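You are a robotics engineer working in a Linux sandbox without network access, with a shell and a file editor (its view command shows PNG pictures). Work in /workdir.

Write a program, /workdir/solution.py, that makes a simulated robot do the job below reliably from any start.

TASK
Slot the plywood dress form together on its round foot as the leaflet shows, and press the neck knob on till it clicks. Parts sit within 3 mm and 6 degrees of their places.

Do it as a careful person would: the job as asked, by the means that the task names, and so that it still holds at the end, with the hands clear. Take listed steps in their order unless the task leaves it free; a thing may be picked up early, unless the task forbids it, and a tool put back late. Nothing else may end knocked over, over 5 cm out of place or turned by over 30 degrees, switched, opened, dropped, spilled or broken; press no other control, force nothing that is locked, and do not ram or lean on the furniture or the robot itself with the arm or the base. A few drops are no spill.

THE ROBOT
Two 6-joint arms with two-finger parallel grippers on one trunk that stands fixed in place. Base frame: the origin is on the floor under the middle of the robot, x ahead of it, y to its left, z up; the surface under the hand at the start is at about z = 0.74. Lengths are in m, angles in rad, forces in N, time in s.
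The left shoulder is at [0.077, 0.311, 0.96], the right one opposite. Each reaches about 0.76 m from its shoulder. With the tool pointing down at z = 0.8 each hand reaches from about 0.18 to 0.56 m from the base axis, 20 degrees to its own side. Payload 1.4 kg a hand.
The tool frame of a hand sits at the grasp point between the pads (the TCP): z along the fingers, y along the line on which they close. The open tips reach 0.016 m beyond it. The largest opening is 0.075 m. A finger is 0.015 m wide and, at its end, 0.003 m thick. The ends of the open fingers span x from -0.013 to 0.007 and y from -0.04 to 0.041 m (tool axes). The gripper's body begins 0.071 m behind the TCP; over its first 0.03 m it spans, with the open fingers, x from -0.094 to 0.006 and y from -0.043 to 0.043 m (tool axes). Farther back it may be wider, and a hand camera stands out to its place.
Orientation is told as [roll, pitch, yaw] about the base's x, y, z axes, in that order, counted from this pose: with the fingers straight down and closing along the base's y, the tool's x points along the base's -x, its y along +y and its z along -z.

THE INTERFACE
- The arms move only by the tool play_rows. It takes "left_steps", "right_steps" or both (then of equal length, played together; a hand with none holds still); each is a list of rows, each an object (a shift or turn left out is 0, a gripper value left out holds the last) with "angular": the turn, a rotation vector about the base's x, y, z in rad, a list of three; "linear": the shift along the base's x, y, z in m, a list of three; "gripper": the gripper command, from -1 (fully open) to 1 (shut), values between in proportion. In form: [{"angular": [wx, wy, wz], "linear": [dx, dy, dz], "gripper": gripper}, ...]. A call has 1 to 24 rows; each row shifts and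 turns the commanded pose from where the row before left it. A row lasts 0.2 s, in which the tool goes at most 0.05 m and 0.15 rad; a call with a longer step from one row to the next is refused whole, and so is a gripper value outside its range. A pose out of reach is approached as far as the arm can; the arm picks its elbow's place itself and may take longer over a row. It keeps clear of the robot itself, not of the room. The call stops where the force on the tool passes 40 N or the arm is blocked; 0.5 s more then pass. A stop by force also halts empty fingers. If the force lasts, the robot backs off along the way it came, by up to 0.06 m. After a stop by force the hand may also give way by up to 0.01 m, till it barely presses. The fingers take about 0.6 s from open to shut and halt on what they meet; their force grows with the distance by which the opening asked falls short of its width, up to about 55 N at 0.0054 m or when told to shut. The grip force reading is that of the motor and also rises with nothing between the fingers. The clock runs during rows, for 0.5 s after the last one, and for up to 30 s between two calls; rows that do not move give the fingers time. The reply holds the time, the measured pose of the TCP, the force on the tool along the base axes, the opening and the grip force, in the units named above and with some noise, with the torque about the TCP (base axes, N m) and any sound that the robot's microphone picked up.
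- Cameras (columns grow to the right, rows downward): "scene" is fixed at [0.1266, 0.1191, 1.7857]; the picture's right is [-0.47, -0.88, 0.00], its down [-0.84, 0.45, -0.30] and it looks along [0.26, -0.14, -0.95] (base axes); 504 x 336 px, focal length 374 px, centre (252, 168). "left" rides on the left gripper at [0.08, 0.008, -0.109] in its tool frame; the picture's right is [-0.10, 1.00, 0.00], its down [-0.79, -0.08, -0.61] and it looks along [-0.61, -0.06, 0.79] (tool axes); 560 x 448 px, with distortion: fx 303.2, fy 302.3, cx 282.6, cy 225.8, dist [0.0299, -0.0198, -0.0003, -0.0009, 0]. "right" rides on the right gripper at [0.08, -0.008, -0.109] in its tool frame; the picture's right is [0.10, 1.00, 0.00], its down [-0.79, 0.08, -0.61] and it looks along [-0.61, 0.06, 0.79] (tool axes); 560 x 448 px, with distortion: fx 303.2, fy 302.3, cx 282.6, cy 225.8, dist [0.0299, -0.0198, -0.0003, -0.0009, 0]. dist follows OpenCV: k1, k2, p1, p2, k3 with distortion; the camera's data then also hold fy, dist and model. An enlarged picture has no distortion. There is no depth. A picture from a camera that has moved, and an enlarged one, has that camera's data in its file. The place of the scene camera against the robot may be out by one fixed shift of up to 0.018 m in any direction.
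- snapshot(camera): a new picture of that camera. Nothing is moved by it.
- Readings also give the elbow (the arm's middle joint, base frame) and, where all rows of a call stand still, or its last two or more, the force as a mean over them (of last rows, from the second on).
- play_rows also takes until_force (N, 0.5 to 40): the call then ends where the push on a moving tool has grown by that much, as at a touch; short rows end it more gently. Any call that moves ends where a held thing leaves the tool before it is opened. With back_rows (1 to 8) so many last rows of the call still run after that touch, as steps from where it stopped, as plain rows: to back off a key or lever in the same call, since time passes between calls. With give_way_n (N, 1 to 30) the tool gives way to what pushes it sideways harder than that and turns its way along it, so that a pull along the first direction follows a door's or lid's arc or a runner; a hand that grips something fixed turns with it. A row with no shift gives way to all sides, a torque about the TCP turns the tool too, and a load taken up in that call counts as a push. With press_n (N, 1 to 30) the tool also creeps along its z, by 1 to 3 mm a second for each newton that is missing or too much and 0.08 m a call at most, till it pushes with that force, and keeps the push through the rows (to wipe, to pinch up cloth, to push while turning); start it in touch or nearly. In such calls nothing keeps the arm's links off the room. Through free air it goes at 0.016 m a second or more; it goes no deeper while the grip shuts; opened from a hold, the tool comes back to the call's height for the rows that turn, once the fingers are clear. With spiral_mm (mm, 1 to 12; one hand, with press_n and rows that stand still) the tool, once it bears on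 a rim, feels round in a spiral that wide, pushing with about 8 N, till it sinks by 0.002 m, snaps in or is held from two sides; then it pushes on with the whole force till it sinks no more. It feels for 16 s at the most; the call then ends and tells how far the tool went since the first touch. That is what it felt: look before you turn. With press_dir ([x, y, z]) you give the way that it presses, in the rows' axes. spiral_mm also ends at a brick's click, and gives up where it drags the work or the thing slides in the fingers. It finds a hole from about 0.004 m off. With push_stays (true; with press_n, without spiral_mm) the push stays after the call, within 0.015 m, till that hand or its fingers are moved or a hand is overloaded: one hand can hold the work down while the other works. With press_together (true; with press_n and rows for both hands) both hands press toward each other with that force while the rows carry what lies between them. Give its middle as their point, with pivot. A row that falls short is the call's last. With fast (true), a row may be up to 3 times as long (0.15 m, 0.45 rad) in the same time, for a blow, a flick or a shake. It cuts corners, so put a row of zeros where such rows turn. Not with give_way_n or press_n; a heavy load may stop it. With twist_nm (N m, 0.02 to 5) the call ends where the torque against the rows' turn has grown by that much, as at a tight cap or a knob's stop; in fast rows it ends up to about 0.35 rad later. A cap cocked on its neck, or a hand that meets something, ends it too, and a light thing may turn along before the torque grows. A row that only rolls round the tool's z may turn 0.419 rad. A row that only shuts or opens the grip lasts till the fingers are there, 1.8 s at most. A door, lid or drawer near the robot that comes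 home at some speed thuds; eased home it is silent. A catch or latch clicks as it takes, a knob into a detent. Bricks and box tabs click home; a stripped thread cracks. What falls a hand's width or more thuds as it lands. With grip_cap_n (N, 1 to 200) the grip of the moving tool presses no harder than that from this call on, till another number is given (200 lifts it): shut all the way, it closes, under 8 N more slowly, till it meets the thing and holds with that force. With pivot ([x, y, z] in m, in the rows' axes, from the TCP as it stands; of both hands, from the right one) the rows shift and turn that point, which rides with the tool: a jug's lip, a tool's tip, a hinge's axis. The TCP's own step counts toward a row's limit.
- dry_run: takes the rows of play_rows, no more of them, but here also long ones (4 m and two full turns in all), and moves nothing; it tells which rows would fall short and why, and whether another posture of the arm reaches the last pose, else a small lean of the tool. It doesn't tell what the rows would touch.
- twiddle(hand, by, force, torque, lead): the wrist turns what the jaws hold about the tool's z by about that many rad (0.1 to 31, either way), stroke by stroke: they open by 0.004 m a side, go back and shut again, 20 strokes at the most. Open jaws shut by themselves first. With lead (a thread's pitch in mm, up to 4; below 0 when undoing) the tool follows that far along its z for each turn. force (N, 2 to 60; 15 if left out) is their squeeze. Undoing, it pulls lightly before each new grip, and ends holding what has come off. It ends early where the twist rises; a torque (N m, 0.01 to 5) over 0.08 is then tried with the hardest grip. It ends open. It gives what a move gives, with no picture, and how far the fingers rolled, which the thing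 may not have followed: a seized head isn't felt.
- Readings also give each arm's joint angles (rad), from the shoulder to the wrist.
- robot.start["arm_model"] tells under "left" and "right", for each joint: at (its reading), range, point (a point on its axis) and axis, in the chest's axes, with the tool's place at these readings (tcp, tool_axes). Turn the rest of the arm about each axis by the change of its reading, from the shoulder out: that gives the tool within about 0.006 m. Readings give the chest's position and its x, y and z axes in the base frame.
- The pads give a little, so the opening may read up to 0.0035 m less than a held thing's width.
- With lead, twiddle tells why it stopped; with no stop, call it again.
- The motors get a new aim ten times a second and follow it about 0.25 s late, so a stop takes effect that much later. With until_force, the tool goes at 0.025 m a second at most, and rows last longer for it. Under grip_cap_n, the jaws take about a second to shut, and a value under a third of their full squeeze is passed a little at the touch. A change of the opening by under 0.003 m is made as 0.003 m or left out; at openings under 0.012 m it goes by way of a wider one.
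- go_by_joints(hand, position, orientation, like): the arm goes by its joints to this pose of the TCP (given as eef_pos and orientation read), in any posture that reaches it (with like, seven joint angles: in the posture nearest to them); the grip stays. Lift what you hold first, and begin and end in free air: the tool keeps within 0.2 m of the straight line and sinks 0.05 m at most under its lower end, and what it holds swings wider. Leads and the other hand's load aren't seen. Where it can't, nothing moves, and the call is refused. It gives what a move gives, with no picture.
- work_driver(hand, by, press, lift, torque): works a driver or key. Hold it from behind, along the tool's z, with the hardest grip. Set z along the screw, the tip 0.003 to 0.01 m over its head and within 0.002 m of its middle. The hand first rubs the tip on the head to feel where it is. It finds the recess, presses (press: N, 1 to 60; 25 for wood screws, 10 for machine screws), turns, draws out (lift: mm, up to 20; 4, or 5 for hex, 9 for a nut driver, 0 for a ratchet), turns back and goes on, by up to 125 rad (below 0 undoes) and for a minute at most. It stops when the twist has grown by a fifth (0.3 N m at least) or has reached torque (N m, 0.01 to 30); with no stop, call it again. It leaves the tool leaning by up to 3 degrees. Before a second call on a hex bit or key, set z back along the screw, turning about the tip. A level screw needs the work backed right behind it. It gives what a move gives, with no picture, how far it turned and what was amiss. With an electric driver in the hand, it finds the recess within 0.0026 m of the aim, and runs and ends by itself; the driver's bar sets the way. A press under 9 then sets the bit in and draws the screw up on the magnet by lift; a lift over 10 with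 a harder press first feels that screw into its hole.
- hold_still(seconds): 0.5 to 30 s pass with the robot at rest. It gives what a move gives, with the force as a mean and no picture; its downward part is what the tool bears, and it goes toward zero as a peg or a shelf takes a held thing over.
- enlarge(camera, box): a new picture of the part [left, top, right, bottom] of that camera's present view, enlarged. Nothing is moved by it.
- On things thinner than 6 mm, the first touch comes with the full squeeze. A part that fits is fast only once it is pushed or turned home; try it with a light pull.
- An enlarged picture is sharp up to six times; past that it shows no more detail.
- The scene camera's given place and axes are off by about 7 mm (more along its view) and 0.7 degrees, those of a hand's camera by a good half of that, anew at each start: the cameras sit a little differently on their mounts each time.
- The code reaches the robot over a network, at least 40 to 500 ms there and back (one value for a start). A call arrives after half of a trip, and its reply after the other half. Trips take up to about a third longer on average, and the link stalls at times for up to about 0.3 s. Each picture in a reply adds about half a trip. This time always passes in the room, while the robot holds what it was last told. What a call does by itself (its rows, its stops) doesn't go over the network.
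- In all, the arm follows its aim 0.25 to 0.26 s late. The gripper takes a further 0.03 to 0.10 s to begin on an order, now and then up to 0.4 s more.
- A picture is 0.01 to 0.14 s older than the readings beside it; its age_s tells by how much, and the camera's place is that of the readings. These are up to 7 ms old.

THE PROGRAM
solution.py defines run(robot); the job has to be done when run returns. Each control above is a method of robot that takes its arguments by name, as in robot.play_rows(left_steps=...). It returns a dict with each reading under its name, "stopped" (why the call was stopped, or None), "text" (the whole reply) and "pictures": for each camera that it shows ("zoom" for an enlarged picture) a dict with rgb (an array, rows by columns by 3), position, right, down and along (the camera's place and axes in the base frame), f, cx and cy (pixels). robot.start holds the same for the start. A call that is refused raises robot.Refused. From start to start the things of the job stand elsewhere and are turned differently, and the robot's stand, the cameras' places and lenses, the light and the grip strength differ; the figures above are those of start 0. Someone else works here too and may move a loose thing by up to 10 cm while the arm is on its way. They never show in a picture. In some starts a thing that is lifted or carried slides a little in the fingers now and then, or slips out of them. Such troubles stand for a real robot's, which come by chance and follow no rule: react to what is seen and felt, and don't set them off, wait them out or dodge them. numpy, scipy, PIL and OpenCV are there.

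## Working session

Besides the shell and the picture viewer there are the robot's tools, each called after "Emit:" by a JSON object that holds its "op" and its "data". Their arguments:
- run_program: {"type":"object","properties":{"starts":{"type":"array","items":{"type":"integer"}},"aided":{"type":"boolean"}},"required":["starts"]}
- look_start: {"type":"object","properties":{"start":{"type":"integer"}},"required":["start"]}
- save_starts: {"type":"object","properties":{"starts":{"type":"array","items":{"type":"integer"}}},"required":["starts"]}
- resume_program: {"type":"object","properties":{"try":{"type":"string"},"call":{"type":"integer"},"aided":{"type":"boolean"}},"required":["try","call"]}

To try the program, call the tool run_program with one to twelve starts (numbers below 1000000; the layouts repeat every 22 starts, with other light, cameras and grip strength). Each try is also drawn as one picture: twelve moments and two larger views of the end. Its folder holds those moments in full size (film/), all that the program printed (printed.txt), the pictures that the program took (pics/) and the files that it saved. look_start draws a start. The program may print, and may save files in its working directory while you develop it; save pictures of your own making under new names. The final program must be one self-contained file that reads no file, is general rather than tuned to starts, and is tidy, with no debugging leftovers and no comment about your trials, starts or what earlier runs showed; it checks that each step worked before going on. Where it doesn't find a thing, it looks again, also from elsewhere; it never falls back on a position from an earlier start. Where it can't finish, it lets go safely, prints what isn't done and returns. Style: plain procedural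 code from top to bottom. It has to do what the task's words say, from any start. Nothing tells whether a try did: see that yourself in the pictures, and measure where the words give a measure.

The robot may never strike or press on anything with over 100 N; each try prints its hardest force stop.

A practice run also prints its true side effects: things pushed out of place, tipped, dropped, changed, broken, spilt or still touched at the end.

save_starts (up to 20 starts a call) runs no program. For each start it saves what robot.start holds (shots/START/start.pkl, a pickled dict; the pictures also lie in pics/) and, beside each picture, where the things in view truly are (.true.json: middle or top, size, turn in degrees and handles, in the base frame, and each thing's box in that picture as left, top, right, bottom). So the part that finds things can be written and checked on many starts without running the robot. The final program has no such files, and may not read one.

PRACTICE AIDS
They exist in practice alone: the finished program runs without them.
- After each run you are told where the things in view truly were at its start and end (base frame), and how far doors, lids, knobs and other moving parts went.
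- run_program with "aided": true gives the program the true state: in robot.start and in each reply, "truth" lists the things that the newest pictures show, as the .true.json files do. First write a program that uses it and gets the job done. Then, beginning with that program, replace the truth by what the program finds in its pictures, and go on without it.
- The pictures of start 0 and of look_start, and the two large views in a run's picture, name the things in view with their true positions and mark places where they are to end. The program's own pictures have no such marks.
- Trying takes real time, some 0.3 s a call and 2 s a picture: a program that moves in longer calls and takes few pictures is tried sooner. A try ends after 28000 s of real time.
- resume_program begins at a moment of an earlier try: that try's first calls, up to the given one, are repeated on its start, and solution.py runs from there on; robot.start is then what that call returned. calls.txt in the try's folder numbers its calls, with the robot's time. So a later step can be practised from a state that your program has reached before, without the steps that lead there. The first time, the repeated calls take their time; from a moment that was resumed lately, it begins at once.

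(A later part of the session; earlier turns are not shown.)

Emit:
{"op": "run_program", "data": {"starts": [1012,1013,1014,1015,1016,1017,1018,1019,1020,1021,1022,1030]}}

```text
start 1012: the program ran to its end; ended at 774 s after 524 calls; force stops 0; side effects: none; picture: runs/031_start1012/film.png
truly, at the start (base frame, m): weighted round foot middle [0.468, 0.034, 0.751], turned 66.0 degrees; short skirt panel middle [0.46, 0.296, 0.799], turned -95.0 degrees; tall skirt panel middle [0.615, 0.282, 0.811], turned -95.0 degrees; wide bodice panel middle [0.544, 0.339, 0.792], turned -95.0 degrees; narrow bodice panel middle [0.536, 0.238, 0.78], turned -95.0 degrees; large hoop middle [0.615, -0.21, 0.758], turned -91.0 degrees; middle hoop middle [0.474, -0.261, 0.758], turned -91.0 degrees; small hoop middle [0.506, -0.134, 0.758], turned -91.0 degrees; neck knob middle [0.547, -0.323, 0.761], turned -170.0 degrees; cardboard base middle [0.566, -0.428, 0.745], turned 91.0 degrees; dress panel board middle [0.52, 0.291, 0.75], turned -95.0 degrees; dress hoop board middle [0.545, -0.2, 0.748], turned -91.0 degrees
truly, at the end (base frame, m): weighted round foot middle [0.469, 0.033, 0.751], turned 80.0 degrees; short skirt panel middle [0.469, 0.032, 0.801], turned -100.0 degrees; tall skirt panel middle [0.469, 0.032, 0.813], turned 170.0 degrees; wide bodice panel middle [0.469, 0.033, 0.896], turned -101.0 degrees; narrow bodice panel middle [0.473, 0.032, 0.908], turned 169.0 degrees; large hoop middle [0.47, 0.033, 0.78], turned -78.0 degrees; middle hoop middle [0.469, 0.032, 0.806], turned -123.0 degrees; small hoop middle [0.47, 0.032, 0.83], turned -48.0 degrees; neck knob middle [0.469, 0.032, 0.942], turned -116.0 degrees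; dress panel board middle [0.52, 0.291, 0.75], turned -95.0 degrees; cardboard base middle [0.566, -0.428, 0.745], turned 91.0 degrees; dress hoop board middle [0.545, -0.2, 0.748], turned -91.0 degrees
[v29 c91] SAY turned 16
[v81 c220] SAY stopped in row 7 (right hand): the held thing left the tool; the commanded pose is now the measured one []
[v81 c220] setback: the middle hoop slipped out of the fingers
[v185 c522] done: the knob has clicked
views 185 calls 525 real 764 sim 774.1

start 1013: the program ran to its end; ended at 734 s after 485 calls; force stops 0; side effects: none; picture: runs/031_start1013/film.png
truly, at the start (base frame, m): weighted round foot middle [0.498, 0.057, 0.751], turned 1.0 degrees; short skirt panel middle [0.47, 0.282, 0.799], turned -93.0 degrees; tall skirt panel middle [0.625, 0.272, 0.811], turned -93.0 degrees; wide bodice panel middle [0.553, 0.327, 0.792], turned -93.0 degrees; narrow bodice panel middle [0.547, 0.225, 0.78], turned -93.0 degrees; large hoop middle [0.6, -0.213, 0.758], turned -91.0 degrees; middle hoop middle [0.459, -0.264, 0.758], turned -91.0 degrees; small hoop middle [0.491, -0.137, 0.758], turned -91.0 degrees; neck knob middle [0.564, -0.042, 0.753], turned 168.0 degrees; dress hoop board middle [0.53, -0.202, 0.748], turned -91.0 degrees; dress panel board middle [0.53, 0.278, 0.75], turned -93.0 degrees
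truly, at the end (base frame, m): weighted round foot middle [0.498, 0.056, 0.751], turned 1.0 degrees; short skirt panel middle [0.498, 0.056, 0.801], turned -89.0 degrees; tall skirt panel middle [0.498, 0.056, 0.813], turned -179.0 degrees; wide bodice panel middle [0.498, 0.056, 0.896], turned -89.0 degrees; narrow bodice panel middle [0.501, 0.056, 0.908], turned -179.0 degrees; large hoop middle [0.498, 0.056, 0.78], turned -78.0 degrees; middle hoop middle [0.498, 0.056, 0.806], turned -53.0 degrees; small hoop middle [0.499, 0.057, 0.83], turned -47.0 degrees; neck knob middle [0.498, 0.056, 0.941], turned 100.0 degrees; cardboard base middle [0.507, -0.443, 0.745], turned 97.0 degrees; dress panel board middle [0.53, 0.278, 0.75], turned -93.0 degrees; dress hoop board middle [0.53, -0.202, 0.748], turned -91.0 degrees
[v11 c46] SETDOWN knob [0.35 0.02 0.75] 1
[v171 c482] done: the knob has clicked
views 171 calls 485 real 722 sim 734.0

start 1014: the program ran to its end; ended at 773 s after 527 calls; force stops 0; side effects: none; picture: runs/031_start1014/film.png
truly, at the start (base frame, m): weighted round foot middle [0.538, 0.026, 0.751], turned -83.0 degrees; short skirt panel middle [0.438, 0.265, 0.799], turned -81.0 degrees; tall skirt panel middle [0.591, 0.29, 0.811], turned -81.0 degrees; wide bodice panel middle [0.508, 0.327, 0.792], turned -81.0 degrees; narrow bodice panel middle [0.525, 0.227, 0.78], turned -81.0 degrees; large hoop middle [0.618, -0.217, 0.758], turned -91.0 degrees; middle hoop middle [0.477, -0.267, 0.758], turned -91.0 degrees; small hoop middle [0.509, -0.14, 0.758], turned -91.0 degrees; neck knob middle [0.465, -0.198, 0.761], turned -95.0 degrees; cardboard base middle [0.496, -0.439, 0.745], turned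 89.0 degrees; dress panel board middle [0.497, 0.275, 0.75], turned -81.0 degrees; dress hoop board middle [0.548, -0.206, 0.748], turned -91.0 degrees
truly, at the end (base frame, m): weighted round foot middle [0.538, 0.026, 0.751], turned -83.0 degrees; short skirt panel middle [0.538, 0.026, 0.801], turned -83.0 degrees; tall skirt panel middle [0.539, 0.026, 0.813], turned -173.0 degrees; wide bodice panel middle [0.538, 0.026, 0.896], turned -83.0 degrees; narrow bodice panel middle [0.542, 0.027, 0.908], turned -173.0 degrees; large hoop middle [0.538, 0.025, 0.78], turned -106.0 degrees; middle hoop middle [0.538, 0.026, 0.806], turned -26.0 degrees; small hoop middle [0.538, 0.026, 0.83], turned -41.0 degrees; neck knob middle [0.539, 0.027, 0.941], turned -78.0 degrees; cardboard base middle [0.496, -0.439, 0.745], turned 89.0 degrees; dress panel board middle [0.497, 0.274, 0.75], turned -81.0 degrees; dress hoop board middle [0.548, -0.206, 0.748], turned -91.0 degrees
[v6 c29] setback: the knob is not where it was
[v183 c524] done: the knob has clicked
views 183 calls 527 real 733 sim 772.7

start 1015: the program ran to its end; ended at 1002 s after 565 calls; force stops 0; side effects: none; picture: runs/031_start1015/film.png
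truly, at the start (base frame, m): weighted round foot middle [0.466, 0.088, 0.751], turned 70.0 degrees; short skirt panel middle [0.474, 0.344, 0.799], turned -101.0 degrees; tall skirt panel middle [0.626, 0.313, 0.811], turned -101.0 degrees; wide bodice panel middle [0.562, 0.377, 0.792], turned -101.0 degrees; narrow bodice panel middle [0.542, 0.278, 0.78], turned -101.0 degrees; large hoop middle [0.61, -0.165, 0.758], turned -90.0 degrees; middle hoop middle [0.47, -0.217, 0.758], turned -90.0 degrees; small hoop middle [0.5, -0.09, 0.758], turned -90.0 degrees; neck knob middle [0.444, -0.017, 0.757], turned 72.0 degrees; cardboard base middle [0.578, -0.387, 0.745], turned 81.0 degrees; dress panel board middle [0.533, 0.332, 0.75], turned -101.0 degrees; dress hoop board middle [0.54, -0.155, 0.748], turned -90.0 degrees
truly, at the end (base frame, m): weighted round foot middle [0.473, 0.086, 0.751], turned 86.0 degrees; short skirt panel middle [0.473, 0.087, 0.801], turned -94.0 degrees; tall skirt panel middle [0.473, 0.087, 0.813], turned 177.0 degrees; wide bodice panel middle [0.473, 0.087, 0.896], turned -94.0 degrees; narrow bodice panel middle [0.476, 0.087, 0.908], turned 177.0 degrees; large hoop middle [0.474, 0.087, 0.78], turned -66.0 degrees; middle hoop middle [0.472, 0.087, 0.806], turned 35.0 degrees; small hoop middle [0.473, 0.087, 0.83], turned -36.0 degrees; neck knob middle [0.473, 0.087, 0.941], turned 54.0 degrees; dress panel board middle [0.532, 0.332, 0.75], turned -102.0 degrees; cardboard base middle [0.578, -0.387, 0.745], turned 81.0 degrees; dress hoop board middle [0.54, -0.155, 0.748], turned -90.0 degrees
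[v11 c44] SETDOWN knob [0.35 0.02 0.75] 0
[v33 c115] SAY turned 20
[v126 c367] SAY turned 24
[v161 c456] setback: the knob is not where it was
[v187 c562] done: the knob has clicked
views 187 calls 565 real 888 sim 1002.3

start 1016: the program ran to its end; ended at 877 s after 530 calls; force stops 0; side effects: none; picture: runs/031_start1016/film.png
truly, at the start (base frame, m): weighted round foot middle [0.578, 0.062, 0.751], turned 7.0 degrees; short skirt panel middle [0.442, 0.299, 0.799], turned -84.0 degrees; tall skirt panel middle [0.596, 0.316, 0.811], turned -84.0 degrees; wide bodice panel middle [0.516, 0.358, 0.792], turned -84.0 degrees; narrow bodice panel middle [0.527, 0.257, 0.78], turned -84.0 degrees; large hoop middle [0.61, -0.165, 0.758], turned -90.0 degrees; middle hoop middle [0.47, -0.217, 0.758], turned -90.0 degrees; small hoop middle [0.5, -0.09, 0.758], turned -90.0 degrees; neck knob middle [0.551, -0.274, 0.761], turned 84.0 degrees; dress panel board middle [0.502, 0.306, 0.75], turned -84.0 degrees; cardboard base middle [0.575, -0.397, 0.745], turned 71.0 degrees; dress hoop board middle [0.54, -0.155, 0.748], turned -90.0 degrees
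truly, at the end (base frame, m): weighted round foot middle [0.579, 0.06, 0.751], turned 17.0 degrees; short skirt panel middle [0.579, 0.06, 0.801], turned -73.0 degrees; tall skirt panel middle [0.579, 0.06, 0.813], turned -163.0 degrees; wide bodice panel middle [0.58, 0.06, 0.896], turned -73.0 degrees; narrow bodice panel middle [0.583, 0.061, 0.908], turned -163.0 degrees; large hoop middle [0.579, 0.061, 0.78], turned -55.0 degrees; middle hoop middle [0.58, 0.061, 0.806], turned -41.0 degrees; small hoop middle [0.58, 0.06, 0.83], turned -116.0 degrees; neck knob middle [0.58, 0.06, 0.942], turned 108.0 degrees; dress panel board middle [0.502, 0.306, 0.75], turned -84.0 degrees; cardboard base middle [0.575, -0.397, 0.745], turned 71.0 degrees; dress hoop board middle [0.54, -0.155, 0.748], turned -90.0 degrees
[v26 c84] SAY turned 12
[v183 c527] done: the knob has clicked
views 183 calls 530 real 777 sim 876.8

start 1017: the program ran to its end; ended at 1170 s after 600 calls; force stops 0; side effects: none; picture: runs/031_start1017/film.png
truly, at the start (base frame, m): weighted round foot middle [0.565, -0.014, 0.751], turned -140.0 degrees; short skirt panel middle [0.467, 0.247, 0.799], turned -91.0 degrees; tall skirt panel middle [0.622, 0.243, 0.811], turned -91.0 degrees; wide bodice panel middle [0.548, 0.295, 0.792], turned -91.0 degrees; narrow bodice panel middle [0.546, 0.193, 0.78], turned -91.0 degrees; large hoop middle [0.61, -0.265, 0.758], turned -90.0 degrees; middle hoop middle [0.47, -0.317, 0.758], turned -90.0 degrees; small hoop middle [0.5, -0.19, 0.758], turned -90.0 degrees; neck knob middle [0.566, -0.375, 0.761], turned -32.0 degrees; cardboard base middle [0.522, -0.496, 0.745], turned 78.0 degrees; dress panel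 board middle [0.527, 0.245, 0.75], turned -91.0 degrees; dress hoop board middle [0.54, -0.255, 0.748], turned -90.0 degrees
truly, at the end (base frame, m): weighted round foot middle [0.568, -0.016, 0.751], turned -167.0 degrees; short skirt panel middle [0.568, -0.016, 0.801], turned -167.0 degrees; tall skirt panel middle [0.568, -0.016, 0.813], turned -77.0 degrees; wide bodice panel middle [0.568, -0.016, 0.896], turned -167.0 degrees; narrow bodice panel middle [0.567, -0.012, 0.908], turned -77.0 degrees; large hoop middle [0.568, -0.017, 0.78], turned -83.0 degrees; middle hoop middle [0.567, -0.016, 0.806], turned -114.0 degrees; small hoop middle [0.568, -0.016, 0.83], turned -56.0 degrees; neck knob middle [0.568, -0.016, 0.942], turned 53.0 degrees; cardboard base middle [0.522, -0.496, 0.745], turned 78.0 degrees; dress panel board middle [0.527, 0.245, 0.75], turned -91.0 degrees; dress hoop board middle [0.54, -0.255, 0.748], turned -90.0 degrees
[v40 c112] SAY turned -28
[v91 c236] SAY stopped in row 6 (right hand): the held thing left the tool; the commanded pose is now the measured one []
[v91 c236] setback: the large hoop slipped out of the fingers
[v218 c597] done: the knob has clicked
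views 218 calls 600 real 976 sim 1169.5

start 1018: the program ran to its end; ended at 870 s after 485 calls; force stops 0; side effects: none; picture: runs/031_start1018/film.png
truly, at the start (base frame, m): weighted round foot middle [0.461, 0.086, 0.751], turned 167.0 degrees; short skirt panel middle [0.456, 0.322, 0.799], turned -89.0 degrees; tall skirt panel middle [0.611, 0.323, 0.811], turned -89.0 degrees; wide bodice panel middle [0.536, 0.373, 0.792], turned -89.0 degrees; narrow bodice panel middle [0.537, 0.271, 0.78], turned -89.0 degrees; large hoop middle [0.61, -0.165, 0.758], turned -90.0 degrees; middle hoop middle [0.47, -0.217, 0.758], turned -90.0 degrees; small hoop middle [0.5, -0.09, 0.758], turned -90.0 degrees; neck knob middle [0.441, 0.007, 0.753], turned 156.0 degrees; dress hoop board middle [0.54, -0.155, 0.748], turned -90.0 degrees; dress panel board middle [0.516, 0.322, 0.75], turned -89.0 degrees
truly, at the end (base frame, m): weighted round foot middle [0.461, 0.085, 0.751], turned 177.0 degrees; short skirt panel middle [0.461, 0.085, 0.801], turned -93.0 degrees; tall skirt panel middle [0.461, 0.085, 0.813], turned 177.0 degrees; wide bodice panel middle [0.461, 0.085, 0.896], turned -93.0 degrees; narrow bodice panel middle [0.465, 0.085, 0.908], turned 177.0 degrees; large hoop middle [0.462, 0.084, 0.78], turned -66.0 degrees; middle hoop middle [0.462, 0.085, 0.806], turned -69.0 degrees; small hoop middle [0.461, 0.085, 0.83], turned -46.0 degrees; neck knob middle [0.461, 0.085, 0.941], turned 50.0 degrees; cardboard base middle [0.516, -0.401, 0.745], turned 75.0 degrees; dress panel board middle [0.516, 0.322, 0.75], turned -89.0 degrees; dress hoop board middle [0.54, -0.155, 0.748], turned -90.0 degrees
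[v11 c49] SETDOWN knob [ 0.35 -0.02  0.75] 1
[v35 c123] SAY turned 12
[v159 c482] done: the knob has clicked
views 159 calls 485 real 783 sim 869.5

start 1019: the program ran to its end; ended at 1042 s after 592 calls; force stops 0; side effects: none; picture: runs/031_start1019/film.png
truly, at the start (base frame, m): weighted round foot middle [0.487, 0.07, 0.751], turned 27.0 degrees; short skirt panel middle [0.448, 0.314, 0.799], turned -73.0 degrees; tall skirt panel middle [0.597, 0.358, 0.811], turned -73.0 degrees; wide bodice panel middle [0.511, 0.385, 0.792], turned -73.0 degrees; narrow bodice panel middle [0.54, 0.287, 0.78], turned -73.0 degrees; large hoop middle [0.622, -0.167, 0.758], turned -90.0 degrees; middle hoop middle [0.482, -0.219, 0.758], turned -90.0 degrees; small hoop middle [0.512, -0.092, 0.758], turned -90.0 degrees; neck knob middle [0.363, -0.184, 0.753], turned 105.0 degrees; cardboard base middle [0.539, -0.407, 0.745], turned 101.0 degrees; dress panel board middle [0.506, 0.331, 0.75], turned -73.0 degrees; dress hoop board middle [0.552, -0.157, 0.748], turned -90.0 degrees
truly, at the end (base frame, m): weighted round foot middle [0.487, 0.07, 0.751], turned 27.0 degrees; short skirt panel middle [0.487, 0.07, 0.801], turned -153.0 degrees; tall skirt panel middle [0.487, 0.069, 0.813], turned -63.0 degrees; wide bodice panel middle [0.487, 0.069, 0.896], turned -153.0 degrees; narrow bodice panel middle [0.486, 0.072, 0.908], turned -63.0 degrees; large hoop middle [0.488, 0.069, 0.78], turned -33.0 degrees; middle hoop middle [0.487, 0.069, 0.806], turned -101.0 degrees; small hoop middle [0.487, 0.069, 0.83], turned -34.0 degrees; neck knob middle [0.487, 0.069, 0.941], turned -155.0 degrees; dress panel board middle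 [0.506, 0.331, 0.75], turned -73.0 degrees; cardboard base middle [0.539, -0.407, 0.745], turned 101.0 degrees; dress hoop board middle [0.552, -0.157, 0.748], turned -90.0 degrees
[v13 c50] SETDOWN knob [0.35 0.1  0.75] 3
[v61 c191] SAY stopped in row 5 (right hand): the held thing left the tool; the commanded pose is now the measured one []
[v61 c191] setback: the large hoop slipped out of the fingers
[v91 c293] SAY stopped in row 5 (right hand): the held thing left the tool; the commanded pose is now the measured one []
[v91 c293] setback: the middle hoop slipped out of the fingers
[v195 c589] done: the knob has clicked
views 195 calls 592 real 916 sim 1042.3

start 1020: the program ran to its end; ended at 768 s after 457 calls; force stops 0; side effects: none; picture: runs/031_start1020/film.png
truly, at the start (base frame, m): weighted round foot middle [0.518, 0.025, 0.751], turned -72.0 degrees; short skirt panel middle [0.455, 0.262, 0.799], turned -91.0 degrees; tall skirt panel middle [0.61, 0.258, 0.811], turned -91.0 degrees; wide bodice panel middle [0.536, 0.31, 0.792], turned -91.0 degrees; narrow bodice panel middle [0.533, 0.209, 0.78], turned -91.0 degrees; large hoop middle [0.61, -0.215, 0.758], turned -90.0 degrees; middle hoop middle [0.47, -0.267, 0.758], turned -90.0 degrees; small hoop middle [0.5, -0.14, 0.758], turned -90.0 degrees; neck knob middle [0.554, -0.306, 0.761], turned 139.0 degrees; cardboard base middle [0.498, -0.429, 0.745], turned 100.0 degrees; dress panel board middle [0.515, 0.261, 0.75], turned -91.0 degrees; dress hoop board middle [0.54, -0.205, 0.748], turned -90.0 degrees
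truly, at the end (base frame, m): weighted round foot middle [0.518, 0.025, 0.751], turned -72.0 degrees; short skirt panel middle [0.518, 0.025, 0.801], turned -163.0 degrees; tall skirt panel middle [0.518, 0.025, 0.813], turned -73.0 degrees; wide bodice panel middle [0.518, 0.026, 0.896], turned -163.0 degrees; narrow bodice panel middle [0.517, 0.029, 0.908], turned -73.0 degrees; large hoop middle [0.518, 0.025, 0.78], turned -33.0 degrees; middle hoop middle [0.518, 0.025, 0.806], turned -115.0 degrees; small hoop middle [0.519, 0.026, 0.83], turned -25.0 degrees; neck knob middle [0.518, 0.026, 0.941], turned -169.0 degrees; cardboard base middle [0.498, -0.429, 0.745], turned 100.0 degrees; dress panel board middle [0.514, 0.261, 0.75], turned -91.0 degrees; dress hoop board middle [0.54, -0.205, 0.748], turned -90.0 degrees
[v163 c454] done: the knob has clicked
views 163 calls 457 real 725 sim 768.1

start 1021: the program ran to its end; ended at 678 s after 447 calls; force stops 0; side effects: none; picture: runs/031_start1021/film.png
truly, at the start (base frame, m): weighted round foot middle [0.476, 0.0, 0.751], turned -79.0 degrees; short skirt panel middle [0.457, 0.272, 0.799], turned -88.0 degrees; tall skirt panel middle [0.612, 0.277, 0.811], turned -88.0 degrees; wide bodice panel middle [0.536, 0.325, 0.792], turned -88.0 degrees; narrow bodice panel middle [0.539, 0.223, 0.78], turned -88.0 degrees; large hoop middle [0.616, -0.223, 0.758], turned -90.0 degrees; middle hoop middle [0.476, -0.274, 0.758], turned -90.0 degrees; small hoop middle [0.507, -0.147, 0.758], turned -90.0 degrees; neck knob middle [0.571, -0.312, 0.761], turned -125.0 degrees; cardboard base middle [0.503, -0.433, 0.745], turned 79.0 degrees; dress panel board middle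 [0.517, 0.274, 0.75], turned -88.0 degrees
truly, at the end (base frame, m): weighted round foot middle [0.476, 0.0, 0.751], turned -79.0 degrees; short skirt panel middle [0.476, 0.0, 0.801], turned -169.0 degrees; tall skirt panel middle [0.476, 0.0, 0.813], turned -79.0 degrees; wide bodice panel middle [0.476, -0.001, 0.896], turned -169.0 degrees; narrow bodice panel middle [0.475, 0.003, 0.908], turned -79.0 degrees; large hoop middle [0.476, 0.0, 0.78], turned -21.0 degrees; middle hoop middle [0.476, -0.001, 0.806], turned -111.0 degrees; small hoop middle [0.477, 0.001, 0.83], turned -32.0 degrees; neck knob middle [0.476, -0.001, 0.941], turned -60.0 degrees; cardboard base middle [0.503, -0.433, 0.745], turned 79.0 degrees; dress panel board middle [0.517, 0.274, 0.75], turned -88.0 degrees; dress hoop board middle [0.546, -0.212, 0.748], turned -90.0 degrees
[v154 c444] done: the knob has clicked
views 154 calls 447 real 681 sim 678.1

start 1022: the program ran to its end; ended at 853 s after 565 calls; force stops 0; side effects: none; picture: runs/031_start1022/film.png
truly, at the start (base frame, m): weighted round foot middle [0.531, 0.041, 0.751], turned -117.0 degrees; short skirt panel middle [0.469, 0.301, 0.799], turned -100.0 degrees; tall skirt panel middle [0.622, 0.274, 0.811], turned -100.0 degrees; wide bodice panel middle [0.557, 0.336, 0.792], turned -100.0 degrees; narrow bodice panel middle [0.539, 0.236, 0.78], turned -100.0 degrees; large hoop middle [0.606, -0.212, 0.758], turned -89.0 degrees; middle hoop middle [0.467, -0.266, 0.758], turned -89.0 degrees; small hoop middle [0.494, -0.139, 0.758], turned -89.0 degrees; neck knob middle [0.362, -0.288, 0.753], turned -15.0 degrees; dress panel board middle [0.528, 0.291, 0.75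], turned -100.0 degrees
truly, at the end (base frame, m): weighted round foot middle [0.534, 0.039, 0.751], turned -71.0 degrees; short skirt panel middle [0.534, 0.04, 0.801], turned -71.0 degrees; tall skirt panel middle [0.534, 0.039, 0.813], turned -161.0 degrees; wide bodice panel middle [0.535, 0.04, 0.896], turned -71.0 degrees; narrow bodice panel middle [0.538, 0.041, 0.908], turned -161.0 degrees; large hoop middle [0.534, 0.039, 0.78], turned -53.0 degrees; middle hoop middle [0.533, 0.04, 0.806], turned -34.0 degrees; small hoop middle [0.534, 0.04, 0.83], turned -34.0 degrees; neck knob middle [0.535, 0.04, 0.941], turned 51.0 degrees; dress panel board middle [0.528, 0.291, 0.75], turned -100.0 degrees; dress hoop board middle [0.535, -0.203, 0.748], turned -89.0 degrees; cardboard base middle [0.622, -0.46, 0.745], turned 95.0 degrees
[v24 c65] SETDOWN knob [0.35 0.02 0.75] 0
[v48 c139] SAY turned 48
[v95 c263] SAY stopped in row 5 (right hand): the held thing left the tool; the commanded pose is now the measured one []
[v95 c263] setback: the middle hoop slipped out of the fingers
[v193 c562] done: the knob has clicked
views 193 calls 565 real 834 sim 853.2

start 1030: the program ran to its end; ended at 922 s after 561 calls; force stops 0; side effects: none; picture: runs/031_start1030/film.png
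truly, at the start (base frame, m): weighted round foot middle [0.576, 0.028, 0.751], turned -31.0 degrees; short skirt panel middle [0.469, 0.255, 0.799], turned -90.0 degrees; tall skirt panel middle [0.624, 0.256, 0.811], turned -90.0 degrees; wide bodice panel middle [0.548, 0.305, 0.792], turned -90.0 degrees; narrow bodice panel middle [0.549, 0.204, 0.78], turned -90.0 degrees; large hoop middle [0.61, -0.215, 0.758], turned -90.0 degrees; middle hoop middle [0.47, -0.267, 0.758], turned -90.0 degrees; small hoop middle [0.5, -0.14, 0.758], turned -90.0 degrees; neck knob middle [0.411, -0.115, 0.761], turned -156.0 degrees; cardboard base middle [0.54, -0.424, 0.745], turned 94.0 degrees; dress panel board middle [0.529, 0.255, 0.75], turned -90.0 degrees; dress hoop board middle [0.54, -0.205, 0.748], turned -90.0 degrees
truly, at the end (base frame, m): weighted round foot middle [0.578, 0.026, 0.751], turned -74.0 degrees; short skirt panel middle [0.577, 0.026, 0.801], turned -164.0 degrees; tall skirt panel middle [0.578, 0.026, 0.813], turned -74.0 degrees; wide bodice panel middle [0.578, 0.026, 0.896], turned -163.0 degrees; narrow bodice panel middle [0.577, 0.029, 0.908], turned -73.0 degrees; large hoop middle [0.578, 0.025, 0.78], turned 10.0 degrees; middle hoop middle [0.578, 0.026, 0.806], turned -36.0 degrees; small hoop middle [0.578, 0.026, 0.83], turned -56.0 degrees; neck knob middle [0.577, 0.026, 0.942], turned -68.0 degrees; cardboard base middle [0.54, -0.424, 0.745], turned 94.0 degrees; dress panel board middle [0.528, 0.255, 0.75], turned -90.0 degrees; dress hoop board middle [0.54, -0.205, 0.748], turned -90.0 degrees
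[v40 c117] SAY turned -44
[v78 c213] SETDOWN large hoop [0.35 0.02 0.75] 2
[v191 c558] done: the knob has clicked
views 191 calls 561 real 887 sim 921.7
```

```bash
cd /workdir; for r in 1012 1017 1019 1022; do echo "=== $r"; grep -n -B22 -A22 "^setback.*slipped" runs/031_start$r/log.txt | grep -v "saw  \(foot\|short\|tall\|hoop board\|knob\|panel\)\|MISS" | cut -c1-175 | head -48; done
```

```text
=== 1012
389-LOWER large hoop True h 0.0 aside 0.90 angle 0.14 lag 3.5
390-   play left 22 rows [-192.85  271.12   82.75]  at [290.3 429.4 987.3] F [0.6, 0.0, 0.5] open 0.075 lag 1   
391-   play right 38 rows [-142.96 -501.38  103.54]  at [ 301.9 -417.   998.8] F [3.6, -0.8, 2.9] open 0.0168 lag 2   
392-PLAN middle hoop right width 12 grip pitch 50 heading -3 tool tilt 50 part tilt 0
393-   play right 1 rows [0. 0. 0.] 0.09333333333333327 at [ 301.2 -416.4  998.4] F [0.4, -0.2, 0.4] open 0.0338 lag 2   
394-   play right 28 rows [ 169.53  194.74 -186.61]  at [ 470.9 -222.5  814.4] F [0.7, -0.5, 1.9] open 0.0338 lag 4   
395--- view 79 right f=676 call 211 t=345
396-   saw  middle hoop n1 sup 1.12 col 0.96 share 1.00 off [-0.08 -0.1  -0.08] [-0.44 -0.72  0.01]
399-   play right 4 rows [ -0.9    0.14 -22.7 ]  at [ 468.9 -222.1  789.5] F [-1.3, -0.4, 2.0] open 0.0338 lag 2   
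400--- view 80 right f=699 call 213 t=347
401-   saw  middle hoop n1 sup 1.12 col 0.88 share 1.00 off [-0.02 -0.04  0.04] [ 0.09  0.75 -0.31]
402-   play right 3 rows [  0.99   0.51 -18.24]  at [ 469.5 -220.8  772.5] F [1.5, -1.1, 2.8] open 0.0338 lag 3   
403-   play right 1 rows [0. 0. 0.] 1.0 at [ 470.5 -221.7  772.7] F [0.1, -0.5, 1.1] open 0.0113 lag 3   
404-   play right 6 rows [ 0.38 -0.04 40.15]  at [ 469.2 -222.3  808.2] F [0.2, 0.9, -2.0] open 0.0113 lag 2   
405--- view 81 right f=655 call 217 t=351
406-   saw  middle hoop n1 sup 1.12 col 1.00 share 0.92 off [-3.55  0.09  2.21] [ 1.66 -0.15  1.68]
407-   play right 39 rows [-33.07 236.17  97.98]  at [ 475.6 -221.3  914.4] F [0.1, -0.4, -2.7] open 0.0 lag 0 stopped in row 7 (right hand): the held thing left the tool; the
408-SAY stopped in row 7 (right hand): the held thing left the tool; the commanded pose is now the measured one []
409:setback: the middle hoop slipped out of the fingers
410-   play left 1 rows [-0.25 -0.83 -0.39]  at [290.4 428.1 987.1] F [1.6, 1.2, 0.6] open 0.075 lag 1   
411-   play right 1 rows [-0.2  0.4 -0.4]  at [ 475.3 -220.8  913.8] F [0.1, 0.0, 0.8] open 0.0 lag 0   
412-   play right 23 rows [-173.69 -197.81   80.45]  at [ 302.1 -419.   994.9] F [0.3, 1.2, -0.7] open 0.0 lag 1   
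413-   play left 32 rows [  19.22 -311.14  -53.76]  at [309.4 116.7 934.4] F [0.6, -0.4, 1.4] open 0.075 lag 1   
414--- view 82 left f=736 call 228 t=362
418-   saw  large hoop n1 sup 1.07 col 0.93 share 0.63 off [-0.2  -0.13 -0.09] [ 0.11 -0.12  0.01]
419-   play left 32 rows [-19.69 312.16  54.17]  at [289.3 429.  985.7] F [0.4, -1.8, -0.6] open 0.075 lag 2   
420-   play right 1 rows [0. 0. 0.] -1.0 at [ 301.9 -418.7  994.7] F [0.1, 0.2, 0.4] open 0.0747 lag 1   
421-   play right 32 rows [ 15.85 342.89 -54.32]  at [318.6 -76.3 940. ] F [0.1, 0.0, 0.9] open 0.0747 lag 1   
422--- view 83 right f=738 call 236 t=371
426-   saw  large hoop n1 sup 1.07 col 0.93 share 0.71 off [ 0.07 -0.03 -0.14] [ 0.06 -0.08 -0.03]
427-   play right 17 rows [  75.31 -208.14  -20.6 ]  at [ 393.6 -282.2  920.3] F [1.8, 0.0, 1.6] open 0.0747 lag 2   
428--- view 84 right f=521 call 239 t=375
429-   saw  small hoop n1 sup 0.94 col 1.00 share 0.82 off [ 0.09 -0.17  0.21] [ 0.94 -0.82 -0.18]
=== 1017
420--- view 88 left f=499 call 217 t=390
423-LOWER tall skirt True h -0.2 aside 1.24 angle 0.65 lag 3.2
424-   play left 34 rows [-267.2   439.41   80.59]  at [299.7 418.5 998.4] F [1.5, 0.6, -0.5] open 0.0398 lag 5   
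425-   play right 29 rows [-262.22 -245.66  107.33]  at [ 295.1 -428.6  996.2] F [0.6, -1.1, 1.2] open 0.075 lag 2   
426-PLAN large hoop right width 12 grip pitch 40 heading 3 tool tilt 40 part tilt 0
427-   play right 1 rows [0. 0. 0.] 0.09333333333333327 at [ 293.9 -428.2  995.8] F [0.1, 1.6, -1.6] open 0.0336 lag 3   
428-   play right 27 rows [ 310.89  212.83 -181.96]  at [ 607.1 -214.5  817.9] F [0.2, -0.1, 1.4] open 0.0336 lag 3   
429--- view 89 right f=526 call 228 t=407
430-   saw  large hoop n1 sup 1.10 col 0.86 share 0.94 off [-0.01 -0.04 -0.3 ] [-1.67  1.27 -0.7 ]
431-   play right 4 rows [ -3.36   0.63 -24.94]  at [ 604.7 -214.4  793.1] F [-1.9, -1.2, 0.6] open 0.0336 lag 3   
432--- view 90 right f=527 call 230 t=409
433-   saw  large hoop n1 sup 1.09 col 0.86 share 0.98 off [-0.05 -0.05 -0.01] [-0.34  0.61  0.32]
434-   play right 3 rows [ -0.97   1.12 -19.92]  at [ 603.8 -213.6  772.7] F [0.4, 0.2, 1.7] open 0.0336 lag 3   
435-   play right 1 rows [0. 0. 0.] 1.0 at [ 603.8 -214.1  772.9] F [-0.1, -0.7, -0.8] open 0.0115 lag 3   
436-   play right 6 rows [ 0.   -0.12 40.07]  at [ 600.  -214.5  804.9] F [1.0, -0.9, -1.3] open 0.0115 lag 6   
437--- view 91 right f=518 call 234 t=413
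438-   saw  large hoop n1 sup 1.11 col 0.63 share 0.87 off [-0.51 -0.16  1.91] [ 1.11 -0.23  0.76]
439-   play right 17 rows [-73.99 232.75 102.24]  at [ 605.7 -212.2  920.2] F [0.6, -0.3, -2.0] open 0.0 lag 0 stopped in row 6 (right hand): the held thing left the tool; the
440-SAY stopped in row 6 (right hand): the held thing left the tool; the commanded pose is now the measured one []
441:setback: the large hoop slipped out of the fingers
442-   play left 1 rows [ 0.98 -3.5   2.94]  at [ 299.9  414.8 1000. ] F [0.2, -1.1, -0.8] open 0.0398 lag 4   
443-   play right 1 rows [ 0.  -0.2 -0.9]  at [ 605.7 -212.4  919.3] F [-0.9, -0.6, -0.8] open 0.0 lag 0   
444-   play right 1 rows [0. 0. 0.] -1.0 at [ 605.7 -212.8  919.3] F [0.4, 0.6, 0.6] open 0.0745 lag 0   
445-   play right 20 rows [-203.44  115.56   21.  ]  at [402.6 -96.3 939.3] F [4.0, 0.9, 0.4] open 0.0745 lag 1   
446--- view 92 right f=725 call 242 t=420
450-   play right 29 rows [-107.13 -331.88   56.11]  at [ 295.6 -428.6  993.6] F [-0.3, 1.2, -1.9] open 0.0745 lag 3   
451-   play left 1 rows [0. 0. 0.] -1.0 at [ 300.2  414.7 1000.4] F [0.0, 0.1, -1.4] open 0.075 lag 1   
452-   play left 30 rows [ 103.12 -348.86  -65.55]  at [403.5  65.5 936.9] F [3.6, -1.7, 1.1] open 0.075 lag 3   
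453--- view 93 left f=732 call 250 t=428
457-   play left 30 rows [-104.85  354.32   56.09]  at [298.7 419.3 989.4] F [0.4, -0.5, -1.1] open 0.075 lag 2   
458-   play right 26 rows [219.88 184.08 -74.24]  at [ 514.7 -244.6  918.9] F [3.0, 0.8, 1.0] open 0.0745 lag 3   
459--- view 94 right f=507 call 257 t=435
460-   saw  middle hoop n1 sup 1.07 col 0.84 share 0.31 off [-0.24 -0.16  0.  ] [ 1.12 -0.15  0.45]
461-   saw  small hoop n1 sup 0.97 col 1.00 share 0.78 off [ 0.18 -0.04  0.12] [0.14 0.26 0.08]
=== 1019
292-   saw  large hoop n1 sup 1.08 col 0.79 share 0.97 off [-0.04  0.03 -0.12] [-0.51  0.93 -0.34]
293-   play right 3 rows [  0.55   1.5  -17.31]  at [ 615.2 -118.9  770. ] F [0.1, 0.2, 0.4] open 0.0341 lag 4   
294-   play right 5 rows [-2.42 -0.87 -3.08]  at [ 611.  -121.   765.9] F [1.9, 0.1, 0.7] open 0.0341 lag 3   
295-   play right 6 rows [1.8  1.19 1.04]  at [ 612.9 -118.6  767.7] F [-3.7, -1.9, 1.8] open 0.0341 lag 4   
296-   play right 6 rows [-0.07 -0.98 -0.6 ]  at [ 612.9 -119.1  767.5] F [-2.6, -1.0, 0.5] open 0.0341 lag 4   
297-   play right 1 rows [0. 0. 0.] 1.0 at [ 614.1 -118.6  767.9] F [1.0, 0.2, 0.4] open 0.011 lag 5   
298-   play right 6 rows [ 0.07 -0.11 40.05]  at [ 610.2 -120.7  796.5] F [-5.4, -2.2, -0.5] open 0.011 lag 7   
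299--- view 60 right f=518 call 188 t=319
300-   saw  large hoop n1 sup 1.10 col 0.57 share 0.87 off [-1.64  0.06  3.46] [3.44 1.02 1.32]
301--- view 61 scene f=608 call 189 t=327
305-   saw  large hoop n1 sup 1.11 col 0.99 share 0.54 off [-0.12  0.02  0.7 ] [0.97 0.47 0.07]
306-   saw  middle hoop n1 sup 0.94 col 0.74 share 1.00 off [ 0.08 -0.09  0.2 ] [0.07 0.18 0.19]
308-   saw  narrow bodice n2 sup 0.62 col 0.98 share 0.24 off [ 0.11  0.01 -0.29] [1.08 1.06 0.79]
312-   play right 24 rows [-311.8    88.8    -9.95]  at [ 592.7 -108.8  855.1] F [-0.1, 0.3, -0.2] open 0.0 lag 0 stopped in row 5 (right hand): the held thing left the tool; 
313-SAY stopped in row 5 (right hand): the held thing left the tool; the commanded pose is now the measured one []
314:setback: the large hoop slipped out of the fingers
315-   play left 1 rows [-0.94 -2.18 -1.26]  at [285.4 417.6 990.3] F [0.4, 0.3, 0.6] open 0.0398 lag 1   
316-   play right 1 rows [0.  0.  0.1]  at [ 592.7 -108.8  855.2] F [0.3, 1.5, -0.4] open 0.0 lag 0   
317-   play right 32 rows [-302.53 -310.49  136.76]  at [ 292.  -417.9  993.9] F [2.1, 0.0, 2.0] open 0.0 lag 3   
318-   play left 1 rows [0. 0. 0.] -1.0 at [285.3 417.5 990.2] F [0.8, 1.5, 0.2] open 0.0748 lag 0   
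319-   play left 27 rows [  41.79 -261.49  -61.25]  at [326.7 154.1 931.3] F [0.5, -0.2, 0.7] open 0.0748 lag 3   
320--- view 62 left f=744 call 201 t=397
324-   play left 28 rows [-41.6  266.59  57.5 ]  at [284.  421.7 985.7] F [0.1, 0.1, -0.8] open 0.0748 lag 2   
325-   play right 1 rows [0. 0. 0.] -1.0 at [ 291.5 -417.5  993.4] F [0.8, -0.1, 0.2] open 0.0748 lag 3   
326-   play right 33 rows [ 49.13 374.4  -58.94]  at [339.5 -43.8 936.8] F [-0.2, 0.3, 0.9] open 0.0748 lag 4   
327--- view 63 right f=732 call 209 t=405
331-   play right 24 rows [ 165.11 -127.81  -18.96]  at [ 503.9 -170.1  917.7] F [0.1, 0.1, 0.9] open 0.0748 lag 5   
332--- view 64 right f=529 call 212 t=409
333-   saw  middle hoop n1 sup 0.95 col 0.93 share 0.42 off [-0.16 -0.08 -0.31] [ 0.58 -1.09  0.33]
334-   saw  small hoop n1 sup 0.97 col 1.00 share 1.00 off [ 0.18  0.04 -0.08] [ 0.13 -0.06 -0.09]
336-   FOUND large hoop [(1.05, 0.96, 1.0)] 0.2s [ 622.68 -142.29  757.75] 4
--
483--- view 89 right f=625 call 277 t=505
484-   saw  large hoop n1 sup 1.15 col 0.80 share 0.15 off [-0.11 -0.17  0.03] [-0.3   0.36  0.59]
487-LOWER large hoop True h 0.0 aside 0.28 angle 0.15 lag 3.1
488-   play left 19 rows [-134.07  242.98   81.8 ]  at [284.5 417.8 985.6] F [1.3, 1.6, 0.4] open 0.0748 lag 3   
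489-   play right 36 rows [-153.38 -507.65   94.4 ]  at [ 289.5 -419.2 1000. ] F [1.7, -0.9, 2.6] open 0.0174 lag 3   
490-PLAN middle hoop right width 12 grip pitch 50 heading -3 tool tilt 50 part tilt 0
491-   play right 1 rows [0. 0. 0.] 0.09333333333333327 at [ 289.3 -419.5  999.9] F [1.9, -0.3, 0.2] open 0.0343 lag 2   
492-   play right 27 rows [ 187.19  164.55 -194.08]  at [ 476.6 -256.1  807.4] F [1.4, 0.8, 1.7] open 0.0343 lag 3   
493--- view 90 right f=688 call 287 t=522
494-   saw  middle hoop n1 sup 1.13 col 0.98 share 1.00 off [ 0.23 -0.15  0.09] [ 0.14 -0.64 -0.88]
496-   play right 4 rows [ -0.27   0.26 -22.73]  at [ 476.1 -255.1  784.5] F [0.4, 0.7, 0.5] open 0.0343 lag 3   
497--- view 91 right f=711 call 289 t=525
498-   saw  middle hoop n1 sup 1.12 col 0.97 share 1.00 off [ 0.08 -0.04  0.03] [ 0.03  0.44 -0.15]
499-   play right 3 rows [ -0.08  -0.41 -20.08]  at [ 475.6 -254.6  763.6] F [-1.6, -0.1, 1.7] open 0.0343 lag 3   
500-   play right 6 rows [ 0.44 -0.89  0.9 ]  at [ 475.6 -255.9  764.6] F [-0.2, 0.0, 1.4] open 0.0343 lag 3   
501-   play right 1 rows [0. 0. 0.] 1.0 at [ 475.6 -256.1  764.7] F [-1.3, 0.8, 1.0] open 0.0117 lag 3   
=== 1022
451--- view 93 right f=606 call 248 t=427
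452-   saw  large hoop n1 sup 1.08 col 0.83 share 0.14 off [-0.04  0.06 -0.48] [-0.   -1.57  0.02]
455-LOWER large hoop True h -0.0 aside 0.31 angle 0.24 lag 5.6
456-   play left 20 rows [-214.84  253.4    78.88]  at [288.8 418.9 988.7] F [3.6, 1.3, 1.9] open 0.0749 lag 1   
457-   play right 35 rows [-218.12 -483.64  103.06]  at [ 291.1 -416.7  993.4] F [0.1, 0.8, -0.3] open 0.0171 lag 2   
458-PLAN middle hoop right width 12 grip pitch 50 heading -6 tool tilt 50 part tilt 0
459-   play right 1 rows [0. 0. 0.] 0.09333333333333327 at [ 289.8 -416.3  993.2] F [-0.1, 0.6, 0.7] open 0.034 lag 1   
460-   play right 28 rows [ 179.04  185.24 -196.29]  at [ 469.4 -229.9  798.4] F [-1.5, -1.1, 3.0] open 0.034 lag 2   
461--- view 94 right f=691 call 258 t=442
462-   saw  middle hoop n1 sup 1.12 col 0.97 share 1.00 off [ 0.06 -0.12 -0.13] [-0.95  0.92 -0.4 ]
464-   play right 4 rows [ -1.14  -0.23 -21.99]  at [ 468.4 -230.8  776.4] F [-0.5, -0.4, 0.6] open 0.034 lag 2   
465--- view 95 right f=704 call 260 t=444
466-   saw  middle hoop n1 sup 1.11 col 0.93 share 1.00 off [-0.05 -0.1  -0.13] [-0.3  -1.01  0.23]
467-   play right 3 rows [ -0.65  -0.25 -19.73]  at [ 467.2 -230.7  755.7] F [0.5, -0.5, 1.3] open 0.034 lag 1   
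468-   play right 1 rows [0. 0. 0.] 1.0 at [ 468.  -230.7  756.2] F [0.3, -0.7, 1.5] open 0.0116 lag 2   
469-   play right 6 rows [ 0.38 -0.13 40.02]  at [ 466.  -231.1  783.8] F [0.5, -0.1, 0.2] open 0.0 lag 0 stopped in row 5 (right hand): the held thing left the tool; the comm
470-SAY stopped in row 5 (right hand): the held thing left the tool; the commanded pose is now the measured one []
471:setback: the middle hoop slipped out of the fingers
472-   play left 1 rows [-1.27 -1.26 -0.24]  at [287.9 418.  988.8] F [-0.4, 1.1, -0.6] open 0.0749 lag 1   
473-   play right 1 rows [0. 0. 0.]  at [ 466.  -231.1  783.8] F [1.0, -0.7, -0.3] open 0.0 lag 0   
474-   play right 29 rows [-177.86 -184.12  203.84]  at [ 286.8 -415.4  987.2] F [-1.8, 1.7, -2.4] open 0.0 lag 1   
475-   play left 28 rows [  82.85 -295.22  -56.35]  at [370.6 121.9 932.9] F [1.4, -0.9, 1.5] open 0.0749 lag 1   
476--- view 96 left f=735 call 272 t=453
480-   saw  large hoop n1 sup 1.08 col 0.92 share 0.73 off [-0.07 -0.04 -0.04] [ 0.01 -0.14 -0.04]
481-   play left 28 rows [-81.81 299.06  57.92]  at [287.3 420.8 989.9] F [1.8, -0.1, 0.8] open 0.0749 lag 2   
482-   play right 1 rows [0. 0. 0.] -1.0 at [ 287.1 -415.5  988. ] F [-0.1, -0.1, 0.6] open 0.075 lag 1   
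483-   play right 29 rows [103.86 336.73 -62.92]  at [391.8 -78.1 926.8] F [0.3, -0.7, 1.2] open 0.075 lag 2   
484--- view 97 right f=745 call 280 t=462
488-   saw  large hoop n1 sup 1.05 col 0.97 share 0.62 off [ 0.08 -0.01 -0.1 ] [ 0.18 -0.04  0.01]
489-   play right 11 rows [ -17.39 -181.15  -12.59]  at [ 373.  -258.3  914. ] F [0.8, 0.8, 1.3] open 0.075 lag 3   
490--- view 98 right f=517 call 283 t=465
491-   saw  small hoop n1 sup 0.94 col 1.00 share 1.00 off [-0.03  0.12 -0.11] [ 0.68 -1.49 -0.88]
493-   FOUND middle hoop [(0.99, 0.95, 1.0)] 0.2s [ 471.83 -264.42  758.02] 0
```

```bash
cd /workdir; ls; ls runs | tail -8; wc -l dev/src/*.py; cat dev/build.sh
```

```text
dev
pics
runs
shots
solution.py
start0
031_start1016
031_start1017
031_start1018
031_start1019
031_start1020
031_start1021
031_start1022
031_start1030
   94 dev/src/a_geometry.py
  145 dev/src/b_shapes.py
  107 dev/src/c_arm.py
  168 dev/src/d_world.py
  301 dev/src/e_vision.py
  242 dev/src/f_motion.py
  251 dev/src/g_finding.py
  172 dev/src/h_grips.py
  208 dev/src/i_handling.py
  179 dev/src/j_task.py
 1867 total
#!/bin/bash
# build.sh [test file | final]
cd /workdir/dev
cat src/*.py > core.py
if [ "$1" = final ]; then cp core.py ../solution.py; else cat core.py hooks.py $1 > ../solution.py; fi
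python3 -c "import ast;ast.parse(open('/workdir/solution.py').read())"
```

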